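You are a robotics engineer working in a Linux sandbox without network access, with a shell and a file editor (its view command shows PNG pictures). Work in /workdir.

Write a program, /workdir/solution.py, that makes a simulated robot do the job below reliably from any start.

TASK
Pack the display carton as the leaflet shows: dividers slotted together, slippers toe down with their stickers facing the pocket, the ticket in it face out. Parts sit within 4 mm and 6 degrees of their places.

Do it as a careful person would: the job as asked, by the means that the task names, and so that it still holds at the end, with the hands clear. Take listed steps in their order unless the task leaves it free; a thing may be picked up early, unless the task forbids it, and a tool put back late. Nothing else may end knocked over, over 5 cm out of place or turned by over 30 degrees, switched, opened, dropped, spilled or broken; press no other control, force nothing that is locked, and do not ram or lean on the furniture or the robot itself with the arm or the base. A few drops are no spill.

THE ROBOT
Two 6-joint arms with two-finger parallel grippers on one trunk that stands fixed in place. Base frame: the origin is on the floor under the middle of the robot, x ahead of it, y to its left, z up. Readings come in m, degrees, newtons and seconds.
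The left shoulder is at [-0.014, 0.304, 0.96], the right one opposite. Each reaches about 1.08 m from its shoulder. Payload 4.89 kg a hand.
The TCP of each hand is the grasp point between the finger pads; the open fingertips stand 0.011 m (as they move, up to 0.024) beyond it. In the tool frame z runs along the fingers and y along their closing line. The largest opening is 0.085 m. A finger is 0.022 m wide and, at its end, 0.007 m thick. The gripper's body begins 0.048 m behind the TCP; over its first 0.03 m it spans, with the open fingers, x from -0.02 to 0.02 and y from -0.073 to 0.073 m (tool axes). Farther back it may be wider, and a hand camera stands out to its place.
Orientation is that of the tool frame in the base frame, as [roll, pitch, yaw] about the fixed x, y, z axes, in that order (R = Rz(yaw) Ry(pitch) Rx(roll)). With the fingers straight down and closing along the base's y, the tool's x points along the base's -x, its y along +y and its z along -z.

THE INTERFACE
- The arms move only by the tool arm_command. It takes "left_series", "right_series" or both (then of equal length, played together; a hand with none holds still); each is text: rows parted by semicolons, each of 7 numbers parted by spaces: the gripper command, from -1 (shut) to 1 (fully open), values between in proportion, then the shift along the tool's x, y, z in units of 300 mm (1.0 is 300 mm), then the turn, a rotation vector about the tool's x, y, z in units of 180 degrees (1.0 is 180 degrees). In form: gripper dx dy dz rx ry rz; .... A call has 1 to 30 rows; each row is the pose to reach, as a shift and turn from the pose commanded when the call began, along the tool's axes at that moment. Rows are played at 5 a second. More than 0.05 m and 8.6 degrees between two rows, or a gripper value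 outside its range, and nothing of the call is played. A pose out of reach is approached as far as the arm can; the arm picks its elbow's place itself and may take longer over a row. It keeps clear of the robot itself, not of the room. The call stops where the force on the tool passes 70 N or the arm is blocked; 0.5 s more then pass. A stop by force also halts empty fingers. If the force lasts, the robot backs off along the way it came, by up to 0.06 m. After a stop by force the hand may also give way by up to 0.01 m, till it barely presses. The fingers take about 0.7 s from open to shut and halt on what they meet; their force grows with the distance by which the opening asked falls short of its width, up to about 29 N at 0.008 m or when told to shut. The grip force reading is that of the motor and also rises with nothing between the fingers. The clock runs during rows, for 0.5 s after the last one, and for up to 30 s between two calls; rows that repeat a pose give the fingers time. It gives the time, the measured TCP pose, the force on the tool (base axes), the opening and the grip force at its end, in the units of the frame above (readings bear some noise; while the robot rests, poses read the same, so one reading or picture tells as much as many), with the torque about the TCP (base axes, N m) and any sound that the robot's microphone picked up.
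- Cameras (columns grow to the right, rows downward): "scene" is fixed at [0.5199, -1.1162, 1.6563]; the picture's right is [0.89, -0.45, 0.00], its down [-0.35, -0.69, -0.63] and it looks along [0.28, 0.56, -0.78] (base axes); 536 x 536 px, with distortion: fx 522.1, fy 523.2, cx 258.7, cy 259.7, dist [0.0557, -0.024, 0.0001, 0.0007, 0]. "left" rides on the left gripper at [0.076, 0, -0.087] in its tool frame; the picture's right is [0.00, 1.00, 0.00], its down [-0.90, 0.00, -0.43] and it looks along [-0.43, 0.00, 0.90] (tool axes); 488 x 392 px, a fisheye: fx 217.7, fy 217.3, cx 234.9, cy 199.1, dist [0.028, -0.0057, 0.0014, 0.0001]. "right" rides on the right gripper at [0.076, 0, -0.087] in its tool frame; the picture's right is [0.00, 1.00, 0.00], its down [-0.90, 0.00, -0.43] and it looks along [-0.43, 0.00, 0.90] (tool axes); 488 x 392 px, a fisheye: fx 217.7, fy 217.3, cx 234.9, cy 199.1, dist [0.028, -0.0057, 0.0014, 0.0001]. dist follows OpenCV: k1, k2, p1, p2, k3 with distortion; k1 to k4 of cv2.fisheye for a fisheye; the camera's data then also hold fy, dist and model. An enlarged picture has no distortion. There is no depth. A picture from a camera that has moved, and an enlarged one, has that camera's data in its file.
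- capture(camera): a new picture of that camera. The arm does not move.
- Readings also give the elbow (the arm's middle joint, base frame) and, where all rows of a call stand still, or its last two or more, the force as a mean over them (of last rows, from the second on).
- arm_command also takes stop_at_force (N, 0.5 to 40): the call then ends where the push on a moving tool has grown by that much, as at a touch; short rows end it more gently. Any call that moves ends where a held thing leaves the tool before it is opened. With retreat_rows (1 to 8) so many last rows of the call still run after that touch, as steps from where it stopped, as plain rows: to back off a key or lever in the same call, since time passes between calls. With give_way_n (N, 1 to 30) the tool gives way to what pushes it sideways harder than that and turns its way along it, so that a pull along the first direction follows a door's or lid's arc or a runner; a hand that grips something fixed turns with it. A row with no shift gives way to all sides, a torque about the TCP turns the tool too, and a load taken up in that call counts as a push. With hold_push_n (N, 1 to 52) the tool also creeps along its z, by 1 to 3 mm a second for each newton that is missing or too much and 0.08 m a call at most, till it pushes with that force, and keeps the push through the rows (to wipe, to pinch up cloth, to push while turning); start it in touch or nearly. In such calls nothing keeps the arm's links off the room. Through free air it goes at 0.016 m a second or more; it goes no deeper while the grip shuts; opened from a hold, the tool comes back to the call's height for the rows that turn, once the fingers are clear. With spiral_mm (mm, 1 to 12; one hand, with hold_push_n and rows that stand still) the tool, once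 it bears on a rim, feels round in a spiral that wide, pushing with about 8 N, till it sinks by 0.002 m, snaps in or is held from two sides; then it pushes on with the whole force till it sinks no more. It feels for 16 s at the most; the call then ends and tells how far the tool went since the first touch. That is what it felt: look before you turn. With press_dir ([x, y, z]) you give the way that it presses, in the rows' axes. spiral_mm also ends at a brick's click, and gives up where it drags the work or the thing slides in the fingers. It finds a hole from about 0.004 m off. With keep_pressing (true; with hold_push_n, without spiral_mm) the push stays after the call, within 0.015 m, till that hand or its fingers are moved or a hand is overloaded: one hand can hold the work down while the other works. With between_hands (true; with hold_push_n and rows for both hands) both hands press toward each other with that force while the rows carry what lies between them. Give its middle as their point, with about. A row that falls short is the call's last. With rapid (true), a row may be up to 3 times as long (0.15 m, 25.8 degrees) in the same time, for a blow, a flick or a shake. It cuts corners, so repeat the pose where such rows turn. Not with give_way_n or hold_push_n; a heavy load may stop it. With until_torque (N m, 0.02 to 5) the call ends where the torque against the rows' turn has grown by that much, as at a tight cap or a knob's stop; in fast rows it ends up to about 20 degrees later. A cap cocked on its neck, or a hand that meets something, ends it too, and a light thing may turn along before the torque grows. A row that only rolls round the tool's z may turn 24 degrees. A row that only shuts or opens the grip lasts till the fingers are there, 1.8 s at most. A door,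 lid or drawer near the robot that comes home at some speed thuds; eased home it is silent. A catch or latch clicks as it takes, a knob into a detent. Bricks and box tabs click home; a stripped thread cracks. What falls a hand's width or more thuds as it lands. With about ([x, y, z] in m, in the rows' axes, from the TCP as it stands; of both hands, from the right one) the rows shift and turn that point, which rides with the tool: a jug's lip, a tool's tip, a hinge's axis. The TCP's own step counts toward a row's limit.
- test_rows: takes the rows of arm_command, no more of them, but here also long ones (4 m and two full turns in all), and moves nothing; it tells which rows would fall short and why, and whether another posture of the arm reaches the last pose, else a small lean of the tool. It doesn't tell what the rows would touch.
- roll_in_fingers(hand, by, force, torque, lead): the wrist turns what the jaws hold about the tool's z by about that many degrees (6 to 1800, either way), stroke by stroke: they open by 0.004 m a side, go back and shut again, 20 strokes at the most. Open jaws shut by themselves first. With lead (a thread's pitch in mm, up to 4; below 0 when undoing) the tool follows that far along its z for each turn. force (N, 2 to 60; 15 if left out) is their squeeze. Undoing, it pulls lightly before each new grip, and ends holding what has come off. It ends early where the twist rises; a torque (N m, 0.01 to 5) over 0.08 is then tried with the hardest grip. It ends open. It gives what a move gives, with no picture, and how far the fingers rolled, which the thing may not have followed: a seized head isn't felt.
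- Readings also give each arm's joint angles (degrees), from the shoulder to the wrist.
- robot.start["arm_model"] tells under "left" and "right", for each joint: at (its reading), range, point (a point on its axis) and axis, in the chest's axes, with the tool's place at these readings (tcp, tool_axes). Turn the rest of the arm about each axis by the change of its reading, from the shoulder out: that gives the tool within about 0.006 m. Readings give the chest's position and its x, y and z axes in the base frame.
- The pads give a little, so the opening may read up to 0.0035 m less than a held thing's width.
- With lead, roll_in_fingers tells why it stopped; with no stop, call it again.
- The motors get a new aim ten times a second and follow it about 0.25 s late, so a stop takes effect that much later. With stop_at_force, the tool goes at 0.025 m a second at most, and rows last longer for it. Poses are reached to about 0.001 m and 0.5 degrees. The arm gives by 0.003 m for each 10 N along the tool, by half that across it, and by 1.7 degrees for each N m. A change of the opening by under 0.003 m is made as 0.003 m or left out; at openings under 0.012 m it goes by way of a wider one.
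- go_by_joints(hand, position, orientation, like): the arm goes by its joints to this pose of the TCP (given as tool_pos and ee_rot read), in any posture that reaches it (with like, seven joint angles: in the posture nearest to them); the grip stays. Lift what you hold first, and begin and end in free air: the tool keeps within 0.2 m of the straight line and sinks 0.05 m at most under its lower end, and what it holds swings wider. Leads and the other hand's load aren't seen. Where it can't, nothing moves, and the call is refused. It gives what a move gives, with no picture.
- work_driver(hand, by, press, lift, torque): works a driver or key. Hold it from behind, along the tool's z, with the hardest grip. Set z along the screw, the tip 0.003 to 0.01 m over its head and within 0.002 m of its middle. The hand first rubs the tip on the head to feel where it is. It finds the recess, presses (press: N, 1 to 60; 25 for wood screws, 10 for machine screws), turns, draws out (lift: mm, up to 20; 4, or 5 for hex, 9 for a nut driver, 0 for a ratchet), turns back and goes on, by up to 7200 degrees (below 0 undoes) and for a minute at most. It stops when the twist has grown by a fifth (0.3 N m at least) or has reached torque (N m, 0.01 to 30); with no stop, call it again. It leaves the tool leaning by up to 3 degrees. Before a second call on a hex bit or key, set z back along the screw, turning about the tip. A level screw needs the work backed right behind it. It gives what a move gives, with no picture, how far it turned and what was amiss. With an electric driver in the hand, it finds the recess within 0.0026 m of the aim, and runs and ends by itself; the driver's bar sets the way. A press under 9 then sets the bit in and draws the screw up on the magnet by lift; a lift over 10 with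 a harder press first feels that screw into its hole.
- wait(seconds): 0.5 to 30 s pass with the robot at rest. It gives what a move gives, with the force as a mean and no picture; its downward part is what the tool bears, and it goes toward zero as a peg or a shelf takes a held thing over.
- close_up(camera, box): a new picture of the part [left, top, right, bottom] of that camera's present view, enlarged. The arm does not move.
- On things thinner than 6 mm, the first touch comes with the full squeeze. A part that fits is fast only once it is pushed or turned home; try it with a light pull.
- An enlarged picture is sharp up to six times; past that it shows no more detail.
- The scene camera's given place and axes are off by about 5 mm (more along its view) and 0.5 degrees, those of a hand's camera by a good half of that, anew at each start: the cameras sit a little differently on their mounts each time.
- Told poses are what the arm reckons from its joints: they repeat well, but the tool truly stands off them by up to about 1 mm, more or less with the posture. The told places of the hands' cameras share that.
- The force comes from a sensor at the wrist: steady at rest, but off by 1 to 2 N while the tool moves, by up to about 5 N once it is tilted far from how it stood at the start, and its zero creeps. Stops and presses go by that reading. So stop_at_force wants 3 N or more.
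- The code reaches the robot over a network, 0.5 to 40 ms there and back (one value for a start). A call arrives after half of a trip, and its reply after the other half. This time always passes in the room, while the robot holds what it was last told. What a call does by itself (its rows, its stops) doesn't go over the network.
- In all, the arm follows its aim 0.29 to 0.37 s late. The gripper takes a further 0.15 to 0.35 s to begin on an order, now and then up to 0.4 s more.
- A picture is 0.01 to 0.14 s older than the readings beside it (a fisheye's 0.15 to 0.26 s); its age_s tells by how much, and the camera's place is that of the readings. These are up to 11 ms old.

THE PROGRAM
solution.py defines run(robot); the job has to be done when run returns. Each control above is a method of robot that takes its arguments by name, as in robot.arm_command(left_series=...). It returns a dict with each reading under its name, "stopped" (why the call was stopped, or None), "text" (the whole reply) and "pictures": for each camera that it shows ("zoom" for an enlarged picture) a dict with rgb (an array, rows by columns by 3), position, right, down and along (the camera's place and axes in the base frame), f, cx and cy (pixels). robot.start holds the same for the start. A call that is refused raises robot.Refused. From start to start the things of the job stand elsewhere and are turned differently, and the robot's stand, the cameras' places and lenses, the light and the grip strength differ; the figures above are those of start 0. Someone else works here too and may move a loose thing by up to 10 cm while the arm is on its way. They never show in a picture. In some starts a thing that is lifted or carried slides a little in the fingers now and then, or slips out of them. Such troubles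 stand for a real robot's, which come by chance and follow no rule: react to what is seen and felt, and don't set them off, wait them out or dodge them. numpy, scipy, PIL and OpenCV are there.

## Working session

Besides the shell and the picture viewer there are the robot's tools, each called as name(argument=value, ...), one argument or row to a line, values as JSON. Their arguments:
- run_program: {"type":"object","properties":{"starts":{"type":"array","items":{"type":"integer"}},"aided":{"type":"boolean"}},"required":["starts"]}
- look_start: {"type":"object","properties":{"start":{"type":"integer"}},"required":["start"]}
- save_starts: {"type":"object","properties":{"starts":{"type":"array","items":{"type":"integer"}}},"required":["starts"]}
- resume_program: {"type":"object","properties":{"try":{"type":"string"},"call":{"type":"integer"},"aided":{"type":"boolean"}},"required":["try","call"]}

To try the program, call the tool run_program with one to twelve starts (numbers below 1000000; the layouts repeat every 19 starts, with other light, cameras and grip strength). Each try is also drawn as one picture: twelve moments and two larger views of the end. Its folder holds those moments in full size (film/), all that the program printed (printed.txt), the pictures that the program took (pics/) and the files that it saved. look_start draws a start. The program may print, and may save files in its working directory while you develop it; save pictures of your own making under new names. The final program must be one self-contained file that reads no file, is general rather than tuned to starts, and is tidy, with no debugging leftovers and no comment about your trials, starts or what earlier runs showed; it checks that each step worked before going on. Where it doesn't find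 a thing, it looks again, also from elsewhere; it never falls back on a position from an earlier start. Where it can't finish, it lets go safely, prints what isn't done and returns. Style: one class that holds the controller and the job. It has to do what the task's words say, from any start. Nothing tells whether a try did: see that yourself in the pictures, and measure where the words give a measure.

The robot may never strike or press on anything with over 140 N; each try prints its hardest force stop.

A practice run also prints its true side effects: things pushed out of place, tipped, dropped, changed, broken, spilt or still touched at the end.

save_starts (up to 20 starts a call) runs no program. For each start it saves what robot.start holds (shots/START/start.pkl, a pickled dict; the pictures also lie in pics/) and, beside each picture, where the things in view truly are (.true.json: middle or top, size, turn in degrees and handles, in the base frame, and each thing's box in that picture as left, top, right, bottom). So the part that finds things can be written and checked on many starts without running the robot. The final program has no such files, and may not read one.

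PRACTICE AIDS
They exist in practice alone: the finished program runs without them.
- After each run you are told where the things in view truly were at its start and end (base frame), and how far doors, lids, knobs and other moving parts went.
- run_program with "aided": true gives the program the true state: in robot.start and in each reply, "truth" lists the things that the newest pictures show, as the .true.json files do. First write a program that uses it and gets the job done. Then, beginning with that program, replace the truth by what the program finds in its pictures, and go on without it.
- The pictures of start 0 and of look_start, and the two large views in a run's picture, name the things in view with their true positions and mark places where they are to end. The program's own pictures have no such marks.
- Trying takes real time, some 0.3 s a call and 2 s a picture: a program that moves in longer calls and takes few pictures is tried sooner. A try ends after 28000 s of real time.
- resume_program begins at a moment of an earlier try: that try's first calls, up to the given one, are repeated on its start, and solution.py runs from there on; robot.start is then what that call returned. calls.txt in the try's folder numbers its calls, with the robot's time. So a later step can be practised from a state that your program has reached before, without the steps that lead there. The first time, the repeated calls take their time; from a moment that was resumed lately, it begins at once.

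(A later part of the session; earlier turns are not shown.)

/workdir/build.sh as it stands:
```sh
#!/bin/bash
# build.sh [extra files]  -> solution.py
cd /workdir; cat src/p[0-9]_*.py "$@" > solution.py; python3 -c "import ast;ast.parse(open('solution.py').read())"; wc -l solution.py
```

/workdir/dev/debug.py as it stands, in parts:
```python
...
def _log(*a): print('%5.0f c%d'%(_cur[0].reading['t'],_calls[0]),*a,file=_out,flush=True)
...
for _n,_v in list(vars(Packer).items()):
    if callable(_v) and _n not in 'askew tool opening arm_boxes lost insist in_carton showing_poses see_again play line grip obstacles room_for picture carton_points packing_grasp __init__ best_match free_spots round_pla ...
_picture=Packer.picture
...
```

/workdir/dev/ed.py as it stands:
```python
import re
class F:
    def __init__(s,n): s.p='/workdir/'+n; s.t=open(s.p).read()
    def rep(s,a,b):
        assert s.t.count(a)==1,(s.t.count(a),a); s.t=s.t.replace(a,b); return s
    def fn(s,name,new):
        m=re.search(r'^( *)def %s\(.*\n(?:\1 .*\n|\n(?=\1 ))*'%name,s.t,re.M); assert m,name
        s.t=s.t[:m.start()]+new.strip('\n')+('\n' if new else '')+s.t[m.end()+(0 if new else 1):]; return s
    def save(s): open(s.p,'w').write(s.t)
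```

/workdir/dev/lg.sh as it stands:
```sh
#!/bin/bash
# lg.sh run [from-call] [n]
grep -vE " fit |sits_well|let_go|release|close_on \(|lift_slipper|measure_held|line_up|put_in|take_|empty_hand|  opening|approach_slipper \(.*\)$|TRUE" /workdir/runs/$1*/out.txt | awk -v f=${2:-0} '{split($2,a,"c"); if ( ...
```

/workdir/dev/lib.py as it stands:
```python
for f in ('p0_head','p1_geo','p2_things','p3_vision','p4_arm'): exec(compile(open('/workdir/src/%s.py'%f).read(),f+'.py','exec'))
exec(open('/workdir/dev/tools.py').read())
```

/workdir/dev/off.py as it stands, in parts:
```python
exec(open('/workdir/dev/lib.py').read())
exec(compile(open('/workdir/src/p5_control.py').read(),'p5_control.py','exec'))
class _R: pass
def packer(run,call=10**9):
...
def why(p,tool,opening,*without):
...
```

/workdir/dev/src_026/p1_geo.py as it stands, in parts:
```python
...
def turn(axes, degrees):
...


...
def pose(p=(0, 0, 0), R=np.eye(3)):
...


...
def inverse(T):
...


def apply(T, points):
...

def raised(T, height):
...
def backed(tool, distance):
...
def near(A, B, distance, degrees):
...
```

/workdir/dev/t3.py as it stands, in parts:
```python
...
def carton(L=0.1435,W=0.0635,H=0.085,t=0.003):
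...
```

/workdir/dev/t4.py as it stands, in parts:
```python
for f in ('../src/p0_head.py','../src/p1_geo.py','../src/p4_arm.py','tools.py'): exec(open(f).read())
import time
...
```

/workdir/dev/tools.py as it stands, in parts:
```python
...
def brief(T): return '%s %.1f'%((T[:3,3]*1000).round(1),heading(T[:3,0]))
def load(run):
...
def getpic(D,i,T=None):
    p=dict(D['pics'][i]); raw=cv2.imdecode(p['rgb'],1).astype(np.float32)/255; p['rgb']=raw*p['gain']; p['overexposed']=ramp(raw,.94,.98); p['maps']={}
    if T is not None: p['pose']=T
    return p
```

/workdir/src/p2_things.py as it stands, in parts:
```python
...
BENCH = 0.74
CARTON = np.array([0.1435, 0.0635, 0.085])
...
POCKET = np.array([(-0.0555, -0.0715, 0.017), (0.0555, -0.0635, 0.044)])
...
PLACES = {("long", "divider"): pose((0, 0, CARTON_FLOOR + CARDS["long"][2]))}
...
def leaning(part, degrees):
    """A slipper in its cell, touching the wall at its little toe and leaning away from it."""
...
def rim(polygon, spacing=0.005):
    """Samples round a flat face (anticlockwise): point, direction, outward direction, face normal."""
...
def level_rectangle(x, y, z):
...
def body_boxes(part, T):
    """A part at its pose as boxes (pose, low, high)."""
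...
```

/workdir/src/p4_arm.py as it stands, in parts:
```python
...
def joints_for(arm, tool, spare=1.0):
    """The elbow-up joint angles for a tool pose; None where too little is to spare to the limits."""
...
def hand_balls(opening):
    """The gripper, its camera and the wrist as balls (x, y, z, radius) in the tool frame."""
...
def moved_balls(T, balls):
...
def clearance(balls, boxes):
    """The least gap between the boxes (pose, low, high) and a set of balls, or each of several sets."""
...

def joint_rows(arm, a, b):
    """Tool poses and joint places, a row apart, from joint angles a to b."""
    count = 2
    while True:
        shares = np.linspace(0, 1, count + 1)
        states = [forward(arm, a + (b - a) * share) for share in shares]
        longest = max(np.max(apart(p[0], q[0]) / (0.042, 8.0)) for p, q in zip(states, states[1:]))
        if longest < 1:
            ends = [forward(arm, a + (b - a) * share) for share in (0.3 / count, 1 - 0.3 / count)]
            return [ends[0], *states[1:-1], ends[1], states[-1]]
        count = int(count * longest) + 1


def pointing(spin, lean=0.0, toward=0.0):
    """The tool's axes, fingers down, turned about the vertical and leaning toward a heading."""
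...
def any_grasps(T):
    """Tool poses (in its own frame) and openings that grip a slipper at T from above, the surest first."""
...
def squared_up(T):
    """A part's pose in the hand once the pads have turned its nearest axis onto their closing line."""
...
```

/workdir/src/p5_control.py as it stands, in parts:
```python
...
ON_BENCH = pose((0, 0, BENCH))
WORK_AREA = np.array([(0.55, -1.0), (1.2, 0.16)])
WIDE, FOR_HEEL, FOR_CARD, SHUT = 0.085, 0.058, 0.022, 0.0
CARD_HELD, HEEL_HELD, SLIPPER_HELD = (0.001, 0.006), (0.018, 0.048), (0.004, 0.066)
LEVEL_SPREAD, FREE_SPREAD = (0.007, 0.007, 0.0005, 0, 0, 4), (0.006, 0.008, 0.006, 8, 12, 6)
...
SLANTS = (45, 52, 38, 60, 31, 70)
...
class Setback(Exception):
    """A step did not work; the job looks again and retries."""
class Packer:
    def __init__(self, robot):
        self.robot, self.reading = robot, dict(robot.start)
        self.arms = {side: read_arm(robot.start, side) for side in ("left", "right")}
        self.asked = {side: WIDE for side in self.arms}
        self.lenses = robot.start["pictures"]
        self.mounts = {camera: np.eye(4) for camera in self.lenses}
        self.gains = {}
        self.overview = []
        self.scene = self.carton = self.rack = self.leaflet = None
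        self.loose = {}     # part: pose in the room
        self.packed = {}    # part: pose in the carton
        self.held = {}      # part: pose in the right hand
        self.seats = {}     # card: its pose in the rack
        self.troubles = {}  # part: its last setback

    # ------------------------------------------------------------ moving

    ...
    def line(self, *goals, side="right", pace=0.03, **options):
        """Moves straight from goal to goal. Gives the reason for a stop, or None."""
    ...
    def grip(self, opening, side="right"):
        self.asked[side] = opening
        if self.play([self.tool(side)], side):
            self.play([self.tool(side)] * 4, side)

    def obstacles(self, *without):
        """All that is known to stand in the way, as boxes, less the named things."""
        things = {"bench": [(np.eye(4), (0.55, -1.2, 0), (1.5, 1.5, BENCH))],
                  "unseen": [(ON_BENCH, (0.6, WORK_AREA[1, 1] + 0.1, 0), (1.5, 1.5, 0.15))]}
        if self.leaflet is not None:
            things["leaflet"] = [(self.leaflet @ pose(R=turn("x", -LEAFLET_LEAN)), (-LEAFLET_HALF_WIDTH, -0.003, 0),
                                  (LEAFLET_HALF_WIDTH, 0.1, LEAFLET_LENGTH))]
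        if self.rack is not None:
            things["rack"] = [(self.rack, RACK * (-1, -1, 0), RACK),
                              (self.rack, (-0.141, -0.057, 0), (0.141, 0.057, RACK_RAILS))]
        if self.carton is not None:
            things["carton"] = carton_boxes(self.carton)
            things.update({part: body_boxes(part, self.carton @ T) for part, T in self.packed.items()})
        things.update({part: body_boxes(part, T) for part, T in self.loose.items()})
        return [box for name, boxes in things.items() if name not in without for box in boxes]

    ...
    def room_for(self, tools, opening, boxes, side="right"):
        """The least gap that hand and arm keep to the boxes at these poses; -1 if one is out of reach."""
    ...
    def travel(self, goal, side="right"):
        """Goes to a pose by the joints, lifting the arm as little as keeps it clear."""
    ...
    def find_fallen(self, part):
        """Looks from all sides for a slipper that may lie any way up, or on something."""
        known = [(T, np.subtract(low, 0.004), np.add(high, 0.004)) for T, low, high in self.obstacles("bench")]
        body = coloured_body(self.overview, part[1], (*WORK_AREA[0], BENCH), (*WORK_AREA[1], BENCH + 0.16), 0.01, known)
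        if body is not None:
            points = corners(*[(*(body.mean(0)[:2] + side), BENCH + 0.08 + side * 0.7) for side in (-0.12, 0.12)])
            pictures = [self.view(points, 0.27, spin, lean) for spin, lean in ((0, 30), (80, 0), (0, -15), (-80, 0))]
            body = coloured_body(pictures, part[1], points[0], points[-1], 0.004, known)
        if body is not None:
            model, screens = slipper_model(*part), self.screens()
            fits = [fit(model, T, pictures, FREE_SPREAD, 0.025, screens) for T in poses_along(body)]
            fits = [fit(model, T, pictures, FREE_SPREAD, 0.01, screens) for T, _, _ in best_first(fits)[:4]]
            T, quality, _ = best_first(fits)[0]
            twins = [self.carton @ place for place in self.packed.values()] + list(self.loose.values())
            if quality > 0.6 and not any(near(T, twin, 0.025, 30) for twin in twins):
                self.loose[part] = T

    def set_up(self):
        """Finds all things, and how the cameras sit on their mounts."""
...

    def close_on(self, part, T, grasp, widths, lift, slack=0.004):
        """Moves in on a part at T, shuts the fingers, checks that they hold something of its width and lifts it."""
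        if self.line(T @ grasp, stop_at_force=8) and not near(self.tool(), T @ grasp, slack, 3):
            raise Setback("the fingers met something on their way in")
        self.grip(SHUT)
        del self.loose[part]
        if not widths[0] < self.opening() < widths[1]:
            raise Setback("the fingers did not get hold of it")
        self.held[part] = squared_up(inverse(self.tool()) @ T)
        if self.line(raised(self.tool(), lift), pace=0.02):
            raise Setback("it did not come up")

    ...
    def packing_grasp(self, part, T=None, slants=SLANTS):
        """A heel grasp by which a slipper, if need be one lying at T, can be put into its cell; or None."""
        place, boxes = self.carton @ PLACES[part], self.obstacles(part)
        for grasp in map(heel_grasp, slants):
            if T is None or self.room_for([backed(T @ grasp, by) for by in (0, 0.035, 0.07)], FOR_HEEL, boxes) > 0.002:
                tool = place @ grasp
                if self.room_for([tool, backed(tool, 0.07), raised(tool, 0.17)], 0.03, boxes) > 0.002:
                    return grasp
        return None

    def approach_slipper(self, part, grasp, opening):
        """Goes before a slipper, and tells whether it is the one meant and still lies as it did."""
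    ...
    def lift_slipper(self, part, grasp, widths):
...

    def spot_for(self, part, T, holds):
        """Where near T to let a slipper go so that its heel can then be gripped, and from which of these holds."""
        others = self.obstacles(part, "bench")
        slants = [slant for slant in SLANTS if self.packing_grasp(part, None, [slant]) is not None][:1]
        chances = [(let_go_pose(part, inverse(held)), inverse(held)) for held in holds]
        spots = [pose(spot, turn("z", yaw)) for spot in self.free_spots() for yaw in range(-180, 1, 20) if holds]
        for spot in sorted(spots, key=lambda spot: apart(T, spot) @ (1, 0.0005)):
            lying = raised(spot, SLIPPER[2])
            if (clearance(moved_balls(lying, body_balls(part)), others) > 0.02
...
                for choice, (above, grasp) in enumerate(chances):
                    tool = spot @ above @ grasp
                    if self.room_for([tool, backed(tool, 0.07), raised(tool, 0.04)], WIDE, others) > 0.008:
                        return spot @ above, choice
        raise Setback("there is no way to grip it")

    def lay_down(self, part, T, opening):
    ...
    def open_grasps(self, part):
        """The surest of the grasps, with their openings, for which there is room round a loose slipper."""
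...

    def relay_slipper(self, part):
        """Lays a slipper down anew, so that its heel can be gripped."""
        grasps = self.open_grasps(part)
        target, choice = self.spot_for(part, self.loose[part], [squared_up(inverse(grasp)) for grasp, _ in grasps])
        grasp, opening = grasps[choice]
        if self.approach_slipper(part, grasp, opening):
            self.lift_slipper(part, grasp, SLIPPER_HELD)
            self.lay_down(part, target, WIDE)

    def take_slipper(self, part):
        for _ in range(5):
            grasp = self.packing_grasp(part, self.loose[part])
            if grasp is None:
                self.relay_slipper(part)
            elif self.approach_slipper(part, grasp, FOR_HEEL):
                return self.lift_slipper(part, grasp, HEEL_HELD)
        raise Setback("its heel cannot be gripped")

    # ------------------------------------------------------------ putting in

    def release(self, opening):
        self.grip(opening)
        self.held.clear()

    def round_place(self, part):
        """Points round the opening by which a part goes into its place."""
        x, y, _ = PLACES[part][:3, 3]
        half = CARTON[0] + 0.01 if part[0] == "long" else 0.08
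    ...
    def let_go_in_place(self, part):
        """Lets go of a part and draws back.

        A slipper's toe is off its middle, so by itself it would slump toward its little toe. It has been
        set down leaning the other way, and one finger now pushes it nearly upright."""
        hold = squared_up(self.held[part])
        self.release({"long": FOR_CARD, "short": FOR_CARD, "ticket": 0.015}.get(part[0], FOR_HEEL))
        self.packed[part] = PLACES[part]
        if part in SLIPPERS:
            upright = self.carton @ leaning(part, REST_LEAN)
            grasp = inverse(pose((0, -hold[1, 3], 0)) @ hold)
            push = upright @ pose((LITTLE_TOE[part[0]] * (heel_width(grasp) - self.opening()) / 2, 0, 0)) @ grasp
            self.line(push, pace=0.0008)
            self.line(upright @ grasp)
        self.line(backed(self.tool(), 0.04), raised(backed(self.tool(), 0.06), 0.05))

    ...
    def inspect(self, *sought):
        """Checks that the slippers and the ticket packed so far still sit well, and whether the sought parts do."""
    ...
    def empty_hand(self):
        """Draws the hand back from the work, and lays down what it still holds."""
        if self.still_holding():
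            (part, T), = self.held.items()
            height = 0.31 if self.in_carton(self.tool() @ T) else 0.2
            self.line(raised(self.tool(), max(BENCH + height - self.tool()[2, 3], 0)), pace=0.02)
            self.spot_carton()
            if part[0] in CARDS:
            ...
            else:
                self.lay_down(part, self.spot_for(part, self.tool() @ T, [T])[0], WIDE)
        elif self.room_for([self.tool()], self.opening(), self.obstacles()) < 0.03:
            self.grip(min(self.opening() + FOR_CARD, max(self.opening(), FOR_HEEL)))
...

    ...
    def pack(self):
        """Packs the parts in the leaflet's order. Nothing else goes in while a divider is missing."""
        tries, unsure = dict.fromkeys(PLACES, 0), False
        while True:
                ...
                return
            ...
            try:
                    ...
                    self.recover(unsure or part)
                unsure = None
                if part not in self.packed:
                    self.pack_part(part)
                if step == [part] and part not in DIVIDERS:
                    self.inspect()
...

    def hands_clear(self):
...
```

View /workdir/dev/a.png

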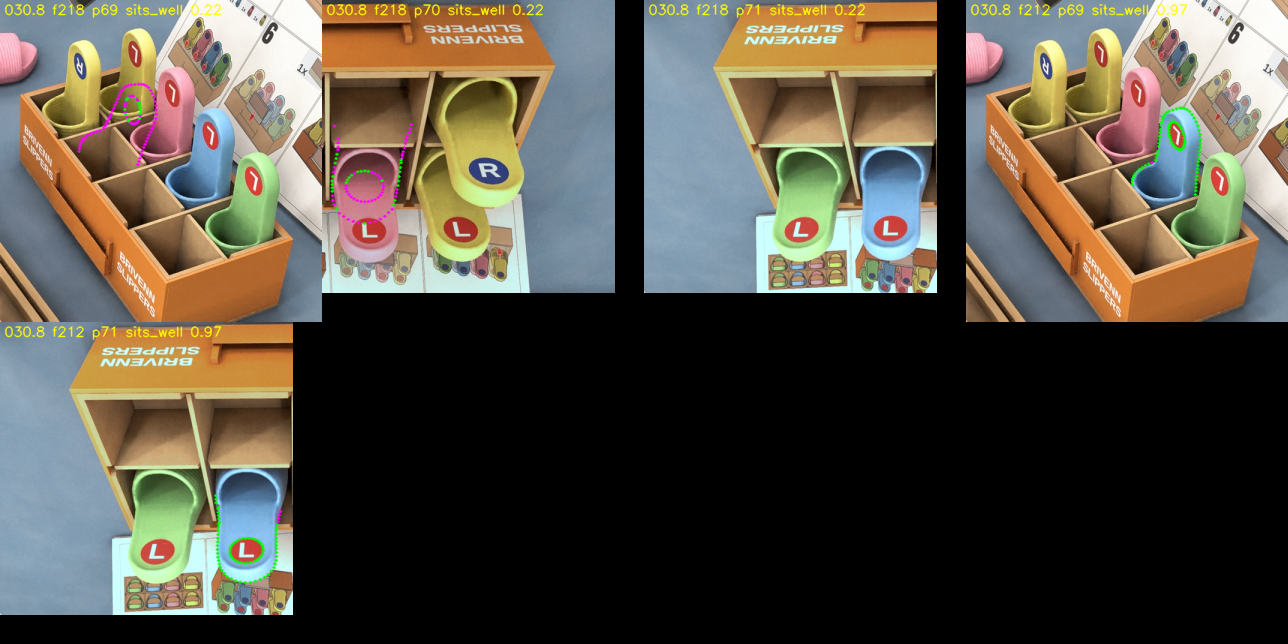

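```bash
cd /workdir && cat > dev/t.py <<'E'
exec(open('/workdir/dev/off.py').read())
p=packer('030_start30',206); part=('right','pink')
g=p.open_grasps(part); t,c=p.spot_for(part,p.loose[part],[squared_up(inverse(a)) for a,_ in g]); G,o=g[c]; print(c,o,G.round(3)); T=p.loose[part]
print(why(p,T@G,o,part), clearance(moved_balls(G,hand_balls(o))[:,None],body_boxes(part,np.eye(4))).round(4)*1000)
f=[k for k,f in enumerate(p.D['fits']) if f['name']=='see_again'][-1]; print(f,brief(p.D['fits'][f]['result'][0]))
E
python dev/t.py; sed -n 207,210p runs/030_start30/calls.txt; grep -E "c20[7-9] " runs/030_start30/out.txt | head -5 | cut -c1-150; ls runs/030_start30/pics | tail -8
```

```text
38 0.085 [[-0.    0.99  0.15 -0.  ]
 [ 0.99 -0.02  0.15  0.02]
 [ 0.15  0.15 -0.98  0.01]
 [ 0.    0.    0.    1.  ]]
carton b14 3.8 [ 10.7  11.2  10.7  12.3  15.5  22.   26.1  45.6  11.3  12.8  11.3  12.8  13.2  25.7  27.4  43.6  32.8  65.  112.2 159.7  78.1  83.2  86.8]
206 [ 933.1 -147.8  766.6] 75.6
207 433.4 s arm_command
208 433.4 s close_up
209 436.3 s arm_command
  433 c208   fit 206 see_again q 0.99 [-0.4 -0.4  0.7  0.   0.   0.2] cam [0. 0. 0. 0. 0. 0.] [68]
  433 c208 lift_slipper ('right', 'pink') (0.004, 0.066)
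  433 c208 close_on ('right', 'pink') (0.004, 0.066) 0.04
  433 c209   touch row 3 (right hand): the force on the tool changed by as muc [-0.7, 1.7, -0.2] 0.0851
  436 c209 SETBACK in close_on ('right', 'pink') the fingers met something on their way in
234_zoom.json
234_zoom.png
241_zoom.json
241_zoom.png
242_zoom.json
242_zoom.png
245_zoom.json
245_zoom.png
```

```bash
cd /workdir/dev && cat > e.py <<'E'
from ed import F
f=F('src/p5_control.py')
f.rep('SET_LEAN, REST_LEAN, FLOOR_GAP = 5.5, 1.5, 0.0022','SET_LEAN, REST_LEAN, FLOOR_GAP = 5.5, {"left": 1.9, "right": 2.3}, 0.0022')
f.rep('leaning(part, REST_LEAN)','leaning(part, REST_LEAN[part[0]])')
f.rep('''        self.asked[side] = opening
''','''        self.asked[side] = min(opening, WIDE)
''')
f.fn('open_grasps','''
    def open_grasps(self, part, margin):
        """The surest of the grasps, with their openings, for which there is room round a loose slipper."""
        T, itself = self.loose[part], body_boxes(part, np.eye(4))
        boxes = [BENCH_BOX, *grown(self.obstacles(part, "bench"), margin)]
        return list(itertools.islice((
            (G, opening) for G, opening in any_grasps(T)
            if not self.failed_before(T @ G) and self.room_for([T @ G], 0.03, boxes) > 0.001
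            and self.room_for([T @ G, backed(T @ G, 0.07), raised(T @ G, 0.04)], opening, boxes) > 0.002
            and clearance(moved_balls(G, hand_balls(opening)), itself) > -0.002), 80))
''')
f.fn('relay_slipper','''
    def relay_slipper(self, part):
        """Lays a slipper down anew, so that its heel can be gripped."""
        for margin in (0.01, 0, -0.005):
            grasps = self.open_grasps(part, margin)
            plan = self.spot_for(part, self.loose[part], [squared_up(inverse(grasp)) for grasp, _ in grasps])
            if plan:
                break
        else:
            raise Setback("there is no way to grip it")
        target, choice = plan
        grasp, opening = grasps[choice]
        if self.approach_slipper(part, grasp, opening):
            self.lift_slipper(part, grasp, SLIPPER_HELD)
            self.lay_down(part, target, WIDE)
''')
f.rep('''                        return spot @ above, choice
        raise Setback("there is no way to grip it")''','''                        return spot @ above, choice
        return None''')
f.rep('''    def spot_for(self, part, T, holds):
        """Where near T to let a slipper go so that its heel can then be gripped, and from which of these holds."""''','''    def spot_for(self, part, T, holds, anywhere=False):
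        """Where near T to let a slipper go so that its heel can then be gripped, and from which hold; or None."""''')
f.rep('''                    and self.packing_grasp(part, lying, slants) is not None):''','''                    and (anywhere or self.packing_grasp(part, lying, slants) is not None)):''')
f.rep('''                self.lay_down(part, self.spot_for(part, self.tool() @ T, [T])[0], WIDE)
''','''                plan = self.spot_for(part, self.tool() @ T, [T]) or self.spot_for(part, self.tool() @ T, [T], True)
                if not plan:
                    raise Setback("there is no room to lay it down")
                self.lay_down(part, plan[0], WIDE)
''')
f.rep('''        if self.line(T @ grasp, stop_at_force=8) and not''','''        self.bad_grasps.append(T @ grasp)
        if self.line(T @ grasp, stop_at_force=8) and not''')
f.rep('''        self.held[part] = squared_up(inverse(self.tool()) @ T)
''','''        self.bad_grasps.pop()
        self.held[part] = squared_up(inverse(self.tool()) @ T)
''')
f.rep('''    def close_on(self''','''    def failed_before(self, tool):
        return any(near(tool, bad, 0.005, 5) for bad in self.bad_grasps)

    def close_on(self''')
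f.rep('''            if T is None or self.room_for([backed(T @ grasp, by) for by in (0, 0.035, 0.07)], FOR_HEEL, boxes) > 0.002:
                tool = place @ grasp
                if self.room_for([tool, backed(tool, 0.07), raised(tool, 0.17)], 0.03, boxes) > 0.002:
                    return grasp
''','''            if T is not None:
                way = [backed(T @ grasp, by) for by in (0, 0.035, 0.07)]
                if self.failed_before(way[0]) or self.room_for(way, FOR_HEEL, boxes) < 0.002:
                    continue
            tool = place @ grasp
            if self.room_for([tool, backed(tool, 0.07), raised(tool, 0.17)], 0.03, boxes) > 0.002:
                return grasp
''')
f.rep('''        self.troubles = {}  # part: its last setback
''','''        self.troubles = {}  # part: its last setback
        self.bad_grasps = []
''')
f.rep('''"bench": [(np.eye(4), (0.55, -1.2, 0), (1.5, 1.5, BENCH))],
                  "unseen"''','''"bench": [BENCH_BOX], "unseen"''')
f.rep('''WORK_AREA = ''','''BENCH_BOX = (np.eye(4), (0.55, -1.2, 0), (1.5, 1.5, BENCH))
WORK_AREA = ''')
f.rep('''[(T, np.subtract(low, 0.004), np.add(high, 0.004)) for T, low, high in self.obstacles("bench")]''','''grown(self.obstacles("bench"), 0.004)''')
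f.save()
f=F('src/p4_arm.py')
f.rep('''def joint_rows(''','''def grown(boxes, margin):
    return [(T, np.subtract(low, margin), np.add(high, margin)) for T, low, high in boxes]


def joint_rows(''').save()
E
python e.py; sed -i "s/'askew tool/'failed_before askew tool/" debug.py; cd ..; python - <<'E'
import json,glob
for s in range(19):
    t=json.load(open(glob.glob('/workdir/shots/%d/pics/*scene.true.json'%s)[0])); t=t if isinstance(t,list) else t.get('things',t)
    c=[x for x in t if 'carton' in x['name']][0]; l=[x for x in t if 'leaflet' in x['name']]; r=[x for x in t if 'long' in x['name']][0]
    print(s,c['centre'][:2],c['yaw'],l and (l[0]['centre'][:2],l[0]['yaw']),r['centre'][:2])
E
ls shots/5/pics
```

```text
0 [0.912, -0.486] -76.0 [] [0.738, -0.47]
1 [0.899, -0.427] -79.0 [] [0.738, -0.42]
2 [0.905, -0.449] -90.0 [] [0.738, -0.42]
3 [0.867, -0.401] -92.0 [] [0.738, -0.42]
4 [0.885, -0.406] -70.0 [] [0.738, -0.42]
5 [0.897, -0.443] 88.0 [] [0.738, -0.47]
6 [0.908, -0.442] -85.0 [] [0.738, -0.42]
7 [0.905, -0.43] -95.0 [] [0.738, -0.42]
8 [0.935, -0.472] -93.0 [] [0.788, -0.47]
9 [0.878, -0.474] -83.0 [] [0.738, -0.47]
10 [0.876, -0.428] -82.0 [] [0.738, -0.42]
11 [0.949, -0.376] -94.0 [] [0.788, -0.42]
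12 [0.913, -0.453] -88.0 [] [0.738, -0.47]
13 [0.878, -0.404] -103.0 [] [0.738, -0.42]
14 [0.883, -0.429] -83.0 [] [0.738, -0.42]
15 [0.906, -0.431] -96.0 [] [0.738, -0.42]
16 [0.894, -0.441] -83.0 [] [0.738, -0.42]
17 [0.863, -0.386] -98.0 [] [0.738, -0.37]
18 [0.895, -0.44] -91.0 [] [0.738, -0.47]
000_left.json
000_left.png
000_left.true.json
000_right.json
000_right.png
000_right.true.json
000_scene.json
000_scene.png
000_scene.true.json
```

look_start(
  start=5,
)

```text
t: 0.0
left_tool_pos: [0.5597, -0.0157, 1.0341]
left_ee_rot: [-180.0, -0.1, -180.0]
left_force: [0.0, 0.0, 0.0]
left_ft_torque: [0.0, 0.0, 0.0]
left_opening: 0.0853
left_grasp_force: 0.0
left_joint angles: [29.4, 22.8, 0.0, 78.3, 101.1, 90.0, 29.4]
left_elbow: [0.1999, 0.3328, 1.352]
right_tool_pos: [0.4994, -0.4445, 1.0762]
right_ee_rot: [-180.0, 0.0, 180.0]
right_force: [0.0, 0.0, 0.0]
right_ft_torque: [0.0, 0.0, 0.0]
right_opening: 0.0853
right_grasp_force: 0.0
right_joint angles: [-20.9, -9.2, 0.0, 108.2, 99.0, 90.0, -21.0]
right_elbow: [-0.001, -0.3891, 1.38]
chest position: [-0.0001, -0.0, 0.96]
chest axes: [[1.0, 0.0, 0.0], [0.0, 1.0, 0.0], [0.0, 0.0, 1.0]]
pictures: runs/031_start5/pics/000_scene.png, runs/031_start5/pics/000_right.png, runs/031_start5/pics/000_left.png
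```

View /workdir/runs/031_start5/pics/000_scene.png

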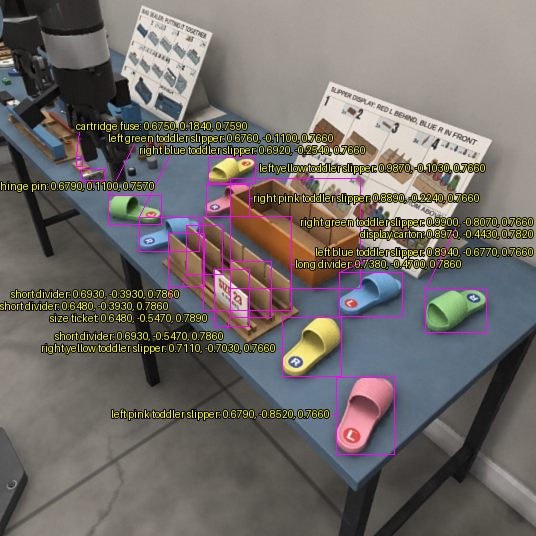

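```bash
cd /workdir/dev && cat > e.py <<'E'
from ed import F
f=F('src/p5_control.py')
f.rep('''    # ------------------------------------------------------------ putting in
''','''    def way_round(self):
        """A grasp on the carton's back wall, and the carton's poses on a way that turns it round; or None."""
        boxes = self.obstacles("bench", "carton")
        edges = np.vstack([rim(level_rectangle(CARTON[0], -POCKET[0, 1], z), 0.02)[:, 0] for z in (0, CARTON[2])])
        for nearer, spin, sense in itertools.product((0, 0.01, 0.02, 0.03, 0.04), (0, 180), (1, -1)):
            grasp = pose((0, CARTON[1] - 0.0035, CARTON[2] - 0.008), pointing(spin))
            poses = [pose((0, 0, 0.12)), *(pose((0, 0.08, 0.12), turn("z", sense * a)) for a in range(0, 181, 45)),
                     *(pose((0, nearer, z), turn("z", 180)) for z in (0.1, 0.02, 0))]
            poses = [self.carton @ T for T in poses]
            joints = [joints_for(self.arms["right"], T @ grasp, 0.3) for T in poses]
            if (all(angles is not None for angles in joints) and np.abs(np.diff(joints, axis=0)).max() < 90
                    and min(clearance(np.c_[apply(T, edges), 0 * edges[:, 0]], boxes) for T in poses) > 0.015):
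                return grasp, poses
        raise Setback("the carton cannot be turned round")

    def turn_carton(self):
        """Turns the empty carton round, so that its pocket faces the robot."""
        grasp, poses = self.way_round()
        self.asked["right"] = FOR_CARD + 0.01
        self.travel(raised(self.carton @ grasp, 0.06))
        self.line(self.carton @ grasp, stop_at_force=8)
        self.grip(SHUT)
        if 0.003 < self.opening() < 0.01 and not self.line(*(T @ grasp for T in poses[:-1]), pace=0.015):
            self.line(poses[-1] @ grasp, stop_at_force=8)
            self.carton = poses[-1]
        self.grip(FOR_CARD + 0.01)
        self.line(raised(self.tool(), 0.06))
        self.inspect()

    # ------------------------------------------------------------ putting in
''')
f.save()
E
python e.py; cat > j.py <<'E'
def job(p):
    p.set_up()
    _log(p.carton.round(3).tolist())
    p.turn_carton()
    p.hands_clear()
E
cd ..; ./build.sh dev/debug.py dev/j.py
```

```text
1546 solution.py
```

run_program(
  starts=[5],
  aided=true,
)

```text
start 5: the program ran to its end; ended at 88 s after 33 calls; force stops 0; side effects: none; picture: runs/032_start5/film.png
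truly, at the start (base frame, m): display carton middle [0.897, -0.443, 0.782], turned 88.0 degrees; long divider middle [0.738, -0.47, 0.786], turned -90.0 degrees; size ticket middle [0.648, -0.547, 0.789], turned -90.0 degrees; short divider middle [0.693, -0.393, 0.786], turned -90.0 degrees; short divider middle [0.693, -0.547, 0.786], turned -90.0 degrees; short divider middle [0.648, -0.393, 0.786], turned -90.0 degrees; left yellow toddler slipper middle [0.987, -0.103, 0.766], turned 94.0 degrees; right yellow toddler slipper middle [0.711, -0.703, 0.766], turned -80.0 degrees; left pink toddler slipper middle [0.679, -0.852, 0.766], turned -70.0 degrees; right pink toddler slipper middle [0.889, -0.224, 0.766], turned -88.0 degrees; left blue toddler slipper middle [0.894, -0.677, 0.766], turned -94.0 degrees; right blue toddler slipper middle [0.692, -0.254, 0.766], turned -99.0 degrees; left green toddler slipper middle [0.676, -0.11, 0.766], turned 28.0 degrees; right green toddler slipper middle [0.99, -0.807, 0.766], turned 82.0 degrees; hinge pin middle [0.679, 0.11, 0.757], turned -90.0 degrees; cartridge fuse middle [0.675, 0.184, 0.759], turned -90.0 degrees
truly, at the end (base frame, m): display carton middle [0.89, -0.443, 0.782], turned -92.0 degrees; long divider middle [0.738, -0.47, 0.786], turned -90.0 degrees; size ticket middle [0.648, -0.547, 0.789], turned -90.0 degrees; short divider middle [0.693, -0.393, 0.786], turned -90.0 degrees; short divider middle [0.693, -0.547, 0.786], turned -90.0 degrees; short divider middle [0.648, -0.393, 0.786], turned -90.0 degrees; left yellow toddler slipper middle [0.987, -0.103, 0.766], turned 94.0 degrees; right yellow toddler slipper middle [0.711, -0.703, 0.766], turned -80.0 degrees; left pink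 toddler slipper middle [0.679, -0.852, 0.766], turned -70.0 degrees; right pink toddler slipper middle [0.889, -0.224, 0.766], turned -88.0 degrees; left blue toddler slipper middle [0.894, -0.677, 0.766], turned -94.0 degrees; right blue toddler slipper middle [0.692, -0.254, 0.766], turned -99.0 degrees; left green toddler slipper middle [0.676, -0.11, 0.766], turned 28.0 degrees; right green toddler slipper middle [0.99, -0.807, 0.766], turned 82.0 degrees; insulating bar middle [0.74, 0.44, 0.765], turned -90.0 degrees
```

```bash
cd /workdir && dev/lg.sh 032 0 30
```

```text
 0 c0 set_up
 5 c2 survey
 14 c8 find_carton
 29 c14 calibrate right (0.005, 0.005, 0, 0, 0, 2) 0.008 (0.003, 0.003, 0.003, 0.3, 0.3, 0.3)
 29 c14 find_cards
 38 c19 calibrate scene (0, 0, 0, 0, 0, 0) 0.035 (0.006, 0.006, 0.006, 0.5, 0.5, 0.5)
 38 c19 find_slippers
 38 c19 cpu find_slippers 14
 38 c19 cpu set_up 22
 38 c19 [[0.033, -0.999, 0.0, 0.894], [0.999, 0.033, 0.0, -0.443], [0.0, 0.0, 1.0, 0.74], [0.0, 0.0, 0.0, 1.0]]
 38 c19 turn_carton
 38 c19 way_round
 61 c23 MOVED display carton [0.898, -0.443, 0.783] 88.0 -> [0.816, -0.448, 0.901] 15.0 1 [0.857, 0.945]
 68 c24 MOVED display carton [0.816, -0.448, 0.901] 15.0 -> [0.89, -0.443, 0.869] -92.0 0 [0.825, 0.912]
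 74 c25 MOVED display carton [0.89, -0.443, 0.869] -92.0 -> [0.891, -0.443, 0.801] -92.0 0 [0.758, 0.844]
 76 c26 MOVED display carton [0.891, -0.443, 0.801] -92.0 -> [0.89, -0.443, 0.783] -92.0 0 [0.74, 0.826]
 81 c28 inspect
 85 c32 hands_clear
```

```bash
cd /workdir/dev && cat > e.py <<'E'
from ed import F
f=F('src/p5_control.py')
f.fn('turn_carton','''
    def turn_carton(self):
        """Turns the empty carton round, so that its pocket faces the robot."""
        grasp, poses = self.way_round()
        self.asked["right"] = FOR_CARTON
        self.travel(raised(self.carton @ grasp, 0.06))
        self.line(self.carton @ grasp, stop_at_force=8)
        self.grip(SHUT)
        if not 0.003 < self.opening() < 0.01:
            raise Setback("the fingers did not get hold of the carton")
        if self.line(*(T @ grasp for T in poses[:-1]), pace=0.015):
            self.line(*(raised(self.carton, height) @ grasp for height in (0.12, 0.001)), stop_at_force=10)
            raise Setback("the carton did not come round")
        self.line(poses[-1] @ grasp, stop_at_force=8)
        self.carton = poses[-1]
        self.grip(FOR_CARTON)
        self.line(raised(self.tool(), 0.06))
        self.inspect()
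''')
f.rep('WIDE, FOR_HEEL, FOR_CARD, SHUT = 0.085, 0.058, 0.022, 0.0','WIDE, FOR_HEEL, FOR_CARTON, FOR_CARD, SHUT = 0.085, 0.058, 0.032, 0.022, 0.0')
f.rep('''                unsure = None
''','''                unsure = None
                if self.carton[0, 1] < 0:
                    self.turn_carton()
''')
f.rep('dict.fromkeys(PLACES, 0), False','dict.fromkeys(PLACES, 0), None')
f.save()
E
python e.py; cd ..; ./build.sh dev/debug.py
```

```text
1547 solution.py
```

run_program(
  starts=[24,30,38,39,40,41],
  aided=true,
)

```text
start 24: the program ran to its end; ended at 656 s after 315 calls; force stops 0; side effects: none; picture: runs/033_start24/film.png
truly, at the start (base frame, m): display carton middle [0.897, -0.443, 0.782], turned 88.0 degrees; long divider middle [0.738, -0.47, 0.786], turned -90.0 degrees; size ticket middle [0.648, -0.547, 0.789], turned -90.0 degrees; short divider middle [0.693, -0.393, 0.786], turned -90.0 degrees; short divider middle [0.693, -0.547, 0.786], turned -90.0 degrees; short divider middle [0.648, -0.393, 0.786], turned -90.0 degrees; left yellow toddler slipper middle [0.987, -0.103, 0.766], turned 94.0 degrees; right yellow toddler slipper middle [0.711, -0.703, 0.766], turned -80.0 degrees; left pink toddler slipper middle [0.679, -0.852, 0.766], turned -70.0 degrees; right pink toddler slipper middle [0.889, -0.224, 0.766], turned -88.0 degrees; left blue toddler slipper middle [0.894, -0.677, 0.766], turned -94.0 degrees; right blue toddler slipper middle [0.692, -0.254, 0.766], turned -99.0 degrees; left green toddler slipper middle [0.676, -0.11, 0.766], turned 28.0 degrees; right green toddler slipper middle [0.99, -0.807, 0.766], turned 82.0 degrees; hinge pin middle [0.679, 0.11, 0.757], turned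 -90.0 degrees; timer knob middle [0.77, 0.07, 0.749], turned -90.0 degrees
truly, at the end (base frame, m): display carton middle [0.891, -0.441, 0.782], turned -91.0 degrees; long divider middle [0.895, -0.441, 0.782], turned -91.0 degrees; size ticket middle [0.829, -0.439, 0.801], turned -92.0 degrees; short divider middle [0.895, -0.44, 0.782], turned -2.0 degrees; short divider middle [0.897, -0.372, 0.782], turned -2.0 degrees; short divider middle [0.894, -0.509, 0.782], turned -2.0 degrees; left yellow toddler slipper middle [0.925, -0.34, 0.82], turned 88.0 degrees; right yellow toddler slipper middle [0.868, -0.336, 0.82], turned 88.0 degrees; left pink toddler slipper middle [0.923, -0.408, 0.82], turned 88.0 degrees; right pink toddler slipper middle [0.865, -0.404, 0.82], turned 88.0 degrees; left blue toddler slipper middle [0.921, -0.478, 0.82], turned 88.0 degrees; right blue toddler slipper middle [0.864, -0.473, 0.82], turned 88.0 degrees; left green toddler slipper middle [0.92, -0.547, 0.819], turned 89.0 degrees; right green toddler slipper middle [0.863, -0.542, 0.82], turned 87.0 degrees; insulating bar middle [0.74, 0.44, 0.765], turned -90.0 degrees
The carton is packed.

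start 30: the program ran to its end; ended at 235 s after 126 calls; force stops 0; side effects: none; picture: runs/033_start30/film.png
truly, at the start (base frame, m): display carton middle [0.949, -0.376, 0.782], turned -94.0 degrees; long divider middle [0.788, -0.42, 0.786], turned -90.0 degrees; size ticket middle [0.698, -0.497, 0.789], turned -90.0 degrees; short divider middle [0.743, -0.343, 0.786], turned -90.0 degrees; short divider middle [0.743, -0.497, 0.786], turned -90.0 degrees; short divider middle [0.698, -0.343, 0.786], turned -90.0 degrees; left yellow toddler slipper middle [0.965, -0.006, 0.766], turned 38.0 degrees; right yellow toddler slipper middle [0.77, -0.648, 0.766], turned -98.0 degrees; left pink toddler slipper middle [0.749, -0.79, 0.766], turned -111.0 degrees; right pink toddler slipper middle [0.933, -0.148, 0.766], turned 76.0 degrees; left blue toddler slipper middle [0.949, -0.602, 0.766], turned -111.0 degrees; right blue toddler slipper middle [0.741, -0.147, 0.766], turned -88.0 degrees; left green toddler slipper middle [0.785, 0.002, 0.766], turned 48.0 degrees; right green toddler slipper middle [0.896, -0.79, 0.766], turned -4.0 degrees; hinge pin middle [0.729, 0.16, 0.757], turned -90.0 degrees; cartridge fuse middle [0.725, 0.234, 0.759], turned -90.0 degrees
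truly, at the end (base frame, m): display carton middle [0.949, -0.376, 0.782], turned -94.0 degrees; long divider middle [0.764, -0.422, 0.79], turned -90.0 degrees; size ticket middle [0.698, -0.497, 0.789], turned -90.0 degrees; short divider middle [0.74, -0.343, 0.786], turned -90.0 degrees; short divider middle [0.74, -0.497, 0.786], turned -90.0 degrees; short divider middle [0.698, -0.343, 0.786], turned -90.0 degrees; left yellow toddler slipper middle [0.965, -0.006, 0.766], turned 38.0 degrees; right yellow toddler slipper middle [0.77, -0.648, 0.766], turned -98.0 degrees; left pink toddler slipper middle [0.749, -0.79, 0.766], turned -111.0 degrees; right pink toddler slipper middle [0.933, -0.148, 0.766], turned 76.0 degrees; left blue toddler slipper middle [0.949, -0.602, 0.766], turned -111.0 degrees; right blue toddler slipper middle [0.741, -0.147, 0.766], turned -88.0 degrees; left green toddler slipper middle [0.785, 0.002, 0.766], turned 48.0 degrees; right green toddler slipper middle [0.896, -0.79, 0.766], turned -4.0 degrees
Not packed: long divider (the fingers met something on their way in), short divider 1 (not in its place), short divider 2 (not in its place), short divider 3 (not in its place), left green (not in its place), left blue (not in its place), left pink (not in its place), left yellow (not in its place), right yellow (not in its place), right pink (not in its place), right blue (not in its place), right green (not in its place), ticket card (not in its place)

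start 38: the program ran to its end; ended at 694 s after 355 calls; force stops 0; side effects: none; picture: runs/033_start38/film.png
truly, at the start (base frame, m): display carton middle [0.912, -0.486, 0.782], turned -76.0 degrees; long divider middle [0.738, -0.47, 0.786], turned -90.0 degrees; size ticket middle [0.648, -0.547, 0.789], turned -90.0 degrees; short divider middle [0.693, -0.393, 0.786], turned -90.0 degrees; short divider middle [0.693, -0.547, 0.786], turned -90.0 degrees; short divider middle [0.648, -0.393, 0.786], turned -90.0 degrees; left yellow toddler slipper middle [0.995, -0.104, 0.766], turned 106.0 degrees; right yellow toddler slipper middle [0.711, -0.688, 0.766], turned -86.0 degrees; left pink toddler slipper middle [0.696, -0.821, 0.766], turned -77.0 degrees; right pink toddler slipper middle [0.9, -0.258, 0.766], turned 71.0 degrees; left blue toddler slipper middle [0.899, -0.699, 0.766], turned -93.0 degrees; right blue toddler slipper middle [0.724, -0.268, 0.766], turned -91.0 degrees; left green toddler slipper middle [0.724, -0.132, 0.766], turned 70.0 degrees; right green toddler slipper middle [0.911, -0.831, 0.766], turned -58.0 degrees; hinge pin middle [0.679, 0.11, 0.757], turned -90.0 degrees; cartridge fuse middle [0.675, 0.184, 0.759], turned -90.0 degrees
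truly, at the end (base frame, m): display carton middle [0.911, -0.486, 0.782], turned -76.0 degrees; long divider middle [0.915, -0.486, 0.782], turned -76.0 degrees; size ticket middle [0.851, -0.503, 0.801], turned -76.0 degrees; short divider middle [0.916, -0.485, 0.782], turned 14.0 degrees; short divider middle [0.898, -0.418, 0.782], turned 14.0 degrees; short divider middle [0.932, -0.552, 0.782], turned 14.0 degrees; left yellow toddler slipper middle [0.916, -0.379, 0.82], turned 104.0 degrees; right yellow toddler slipper middle [0.86, -0.391, 0.82], turned 103.0 degrees; left pink toddler slipper middle [0.933, -0.446, 0.82], turned 104.0 degrees; right pink toddler slipper middle [0.878, -0.457, 0.82], turned 104.0 degrees; left blue toddler slipper middle [0.951, -0.513, 0.82], turned 104.0 degrees; right blue toddler slipper middle [0.894, -0.524, 0.82], turned 104.0 degrees; left green toddler slipper middle [0.968, -0.58, 0.82], turned 104.0 degrees; right green toddler slipper middle [0.911, -0.592, 0.82], turned 105.0 degrees; insulating bar middle [0.74, 0.44, 0.765], turned -90.0 degrees
the carton is not found
The carton is packed.

start 39: the program ran to its end; ended at 592 s after 300 calls; force stops 0; side effects: none; picture: runs/033_start39/film.png
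truly, at the start (base frame, m): display carton middle [0.899, -0.427, 0.782], turned -79.0 degrees; long divider middle [0.738, -0.42, 0.786], turned -90.0 degrees; size ticket middle [0.648, -0.497, 0.789], turned -90.0 degrees; short divider middle [0.693, -0.343, 0.786], turned -90.0 degrees; short divider middle [0.693, -0.497, 0.786], turned -90.0 degrees; short divider middle [0.648, -0.343, 0.786], turned -90.0 degrees; left yellow toddler slipper middle [1.015, -0.041, 0.766], turned -149.0 degrees; right yellow toddler slipper middle [0.708, -0.653, 0.766], turned -91.0 degrees; left pink toddler slipper middle [0.783, -0.775, 0.766], turned -133.0 degrees; right pink toddler slipper middle [0.922, -0.199, 0.766], turned -91.0 degrees; left blue toddler slipper middle [0.882, -0.636, 0.766], turned -93.0 degrees; right blue toddler slipper middle [0.708, -0.173, 0.766], turned 45.0 degrees; left green toddler slipper middle [0.755, 0.023, 0.766], turned -61.0 degrees; right green toddler slipper middle [0.998, -0.751, 0.766], turned 89.0 degrees; hinge pin middle [0.679, 0.16, 0.757], turned -90.0 degrees; cartridge fuse middle [0.675, 0.234, 0.759], turned -90.0 degrees
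truly, at the end (base frame, m): display carton middle [0.899, -0.428, 0.782], turned -79.0 degrees; long divider middle [0.903, -0.427, 0.782], turned -80.0 degrees; size ticket middle [0.838, -0.44, 0.801], turned -80.0 degrees; short divider middle [0.903, -0.427, 0.782], turned 10.0 degrees; short divider middle [0.891, -0.359, 0.782], turned 10.0 degrees; short divider middle [0.915, -0.495, 0.782], turned 10.0 degrees; left yellow toddler slipper middle [0.913, -0.322, 0.819], turned 100.0 degrees; right yellow toddler slipper middle [0.855, -0.329, 0.82], turned 100.0 degrees; left pink toddler slipper middle [0.925, -0.391, 0.819], turned 100.0 degrees; right pink toddler slipper middle [0.869, -0.397, 0.82], turned 100.0 degrees; left blue toddler slipper middle [0.938, -0.458, 0.82], turned 100.0 degrees; right blue toddler slipper middle [0.881, -0.464, 0.82], turned 100.0 degrees; left green toddler slipper middle [0.95, -0.526, 0.819], turned 101.0 degrees; right green toddler slipper middle [0.893, -0.534, 0.82], turned 100.0 degrees; insulating bar middle [0.74, 0.49, 0.765], turned -90.0 degrees
The carton is packed.

start 40: the program ran to its end; ended at 617 s after 318 calls; force stops 0; side effects: none; picture: runs/033_start40/film.png
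truly, at the start (base frame, m): display carton middle [0.905, -0.449, 0.782], turned -90.0 degrees; long divider middle [0.738, -0.42, 0.786], turned -90.0 degrees; size ticket middle [0.648, -0.497, 0.789], turned -90.0 degrees; short divider middle [0.693, -0.343, 0.786], turned -90.0 degrees; short divider middle [0.693, -0.497, 0.786], turned -90.0 degrees; short divider middle [0.648, -0.343, 0.786], turned -90.0 degrees; left yellow toddler slipper middle [0.939, -0.024, 0.766], turned -78.0 degrees; right yellow toddler slipper middle [0.706, -0.645, 0.766], turned -85.0 degrees; left pink toddler slipper middle [0.73, -0.783, 0.766], turned -22.0 degrees; right pink toddler slipper middle [0.937, -0.137, 0.766], turned 84.0 degrees; left blue toddler slipper middle [0.903, -0.661, 0.766], turned -84.0 degrees; right blue toddler slipper middle [0.746, -0.159, 0.766], turned -74.0 degrees; left green toddler slipper middle [0.7, -0.03, 0.766], turned -94.0 degrees; right green toddler slipper middle [1.047, -0.765, 0.766], turned -97.0 degrees; hinge pin middle [0.679, 0.16, 0.757], turned -90.0 degrees; cartridge fuse middle [0.675, 0.234, 0.759], turned -90.0 degrees
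truly, at the end (base frame, m): display carton middle [0.906, -0.448, 0.782], turned -90.0 degrees; long divider middle [0.91, -0.448, 0.782], turned -90.0 degrees; size ticket middle [0.843, -0.446, 0.801], turned -91.0 degrees; short divider middle [0.91, -0.448, 0.782], turned -1.0 degrees; short divider middle [0.91, -0.379, 0.782], turned -1.0 degrees; short divider middle [0.909, -0.516, 0.782], turned -1.0 degrees; left yellow toddler slipper middle [0.938, -0.346, 0.82], turned 89.0 degrees; right yellow toddler slipper middle [0.88, -0.342, 0.82], turned 89.0 degrees; left pink toddler slipper middle [0.937, -0.415, 0.82], turned 91.0 degrees; right pink toddler slipper middle [0.881, -0.411, 0.82], turned 89.0 degrees; left blue toddler slipper middle [0.938, -0.483, 0.82], turned 89.0 degrees; right blue toddler slipper middle [0.88, -0.48, 0.82], turned 89.0 degrees; left green toddler slipper middle [0.937, -0.553, 0.819], turned 90.0 degrees; right green toddler slipper middle [0.879, -0.55, 0.82], turned 89.0 degrees; insulating bar middle [0.74, 0.49, 0.765], turned -90.0 degrees
The carton is packed.

start 41: the program ran to its end; ended at 588 s after 297 calls; force stops 0; side effects: none; picture: runs/033_start41/film.png
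truly, at the start (base frame, m): display carton middle [0.868, -0.401, 0.782], turned -92.0 degrees; long divider middle [0.738, -0.42, 0.786], turned -90.0 degrees; size ticket middle [0.648, -0.497, 0.789], turned -90.0 degrees; short divider middle [0.693, -0.343, 0.786], turned -90.0 degrees; short divider middle [0.693, -0.497, 0.786], turned -90.0 degrees; short divider middle [0.648, -0.343, 0.786], turned -90.0 degrees; left yellow toddler slipper middle [0.936, -0.069, 0.766], turned -96.0 degrees; right yellow toddler slipper middle [0.691, -0.652, 0.766], turned -88.0 degrees; left pink toddler slipper middle [0.753, -0.781, 0.766], turned 5.0 degrees; right pink toddler slipper middle [0.94, -0.172, 0.766], turned 96.0 degrees; left blue toddler slipper middle [0.893, -0.635, 0.766], turned -106.0 degrees; right blue toddler slipper middle [0.764, -0.192, 0.766], turned -99.0 degrees; left green toddler slipper middle [0.716, -0.052, 0.766], turned -58.0 degrees; right green toddler slipper middle [1.041, -0.762, 0.766], turned 83.0 degrees; hinge pin middle [0.679, 0.16, 0.757], turned -90.0 degrees; cartridge fuse middle [0.675, 0.234, 0.759], turned -90.0 degrees
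truly, at the end (base frame, m): display carton middle [0.87, -0.399, 0.782], turned -92.0 degrees; long divider middle [0.873, -0.399, 0.782], turned -92.0 degrees; size ticket middle [0.808, -0.395, 0.801], turned -93.0 degrees; short divider middle [0.874, -0.398, 0.782], turned -3.0 degrees; short divider middle [0.877, -0.33, 0.782], turned -3.0 degrees; short divider middle [0.871, -0.467, 0.782], turned -3.0 degrees; left yellow toddler slipper middle [0.907, -0.299, 0.819], turned 87.0 degrees; right yellow toddler slipper middle [0.848, -0.292, 0.82], turned 87.0 degrees; left pink toddler slipper middle [0.901, -0.365, 0.82], turned 87.0 degrees; right pink toddler slipper middle [0.844, -0.36, 0.82], turned 87.0 degrees; left blue toddler slipper middle [0.899, -0.437, 0.819], turned 87.0 degrees; right blue toddler slipper middle [0.843, -0.429, 0.82], turned 87.0 degrees; left green toddler slipper middle [0.897, -0.505, 0.82], turned 88.0 degrees; right green toddler slipper middle [0.839, -0.498, 0.82], turned 87.0 degrees; insulating bar middle [0.74, 0.49, 0.765], turned -90.0 degrees
the carton is not found
The carton is packed.
```

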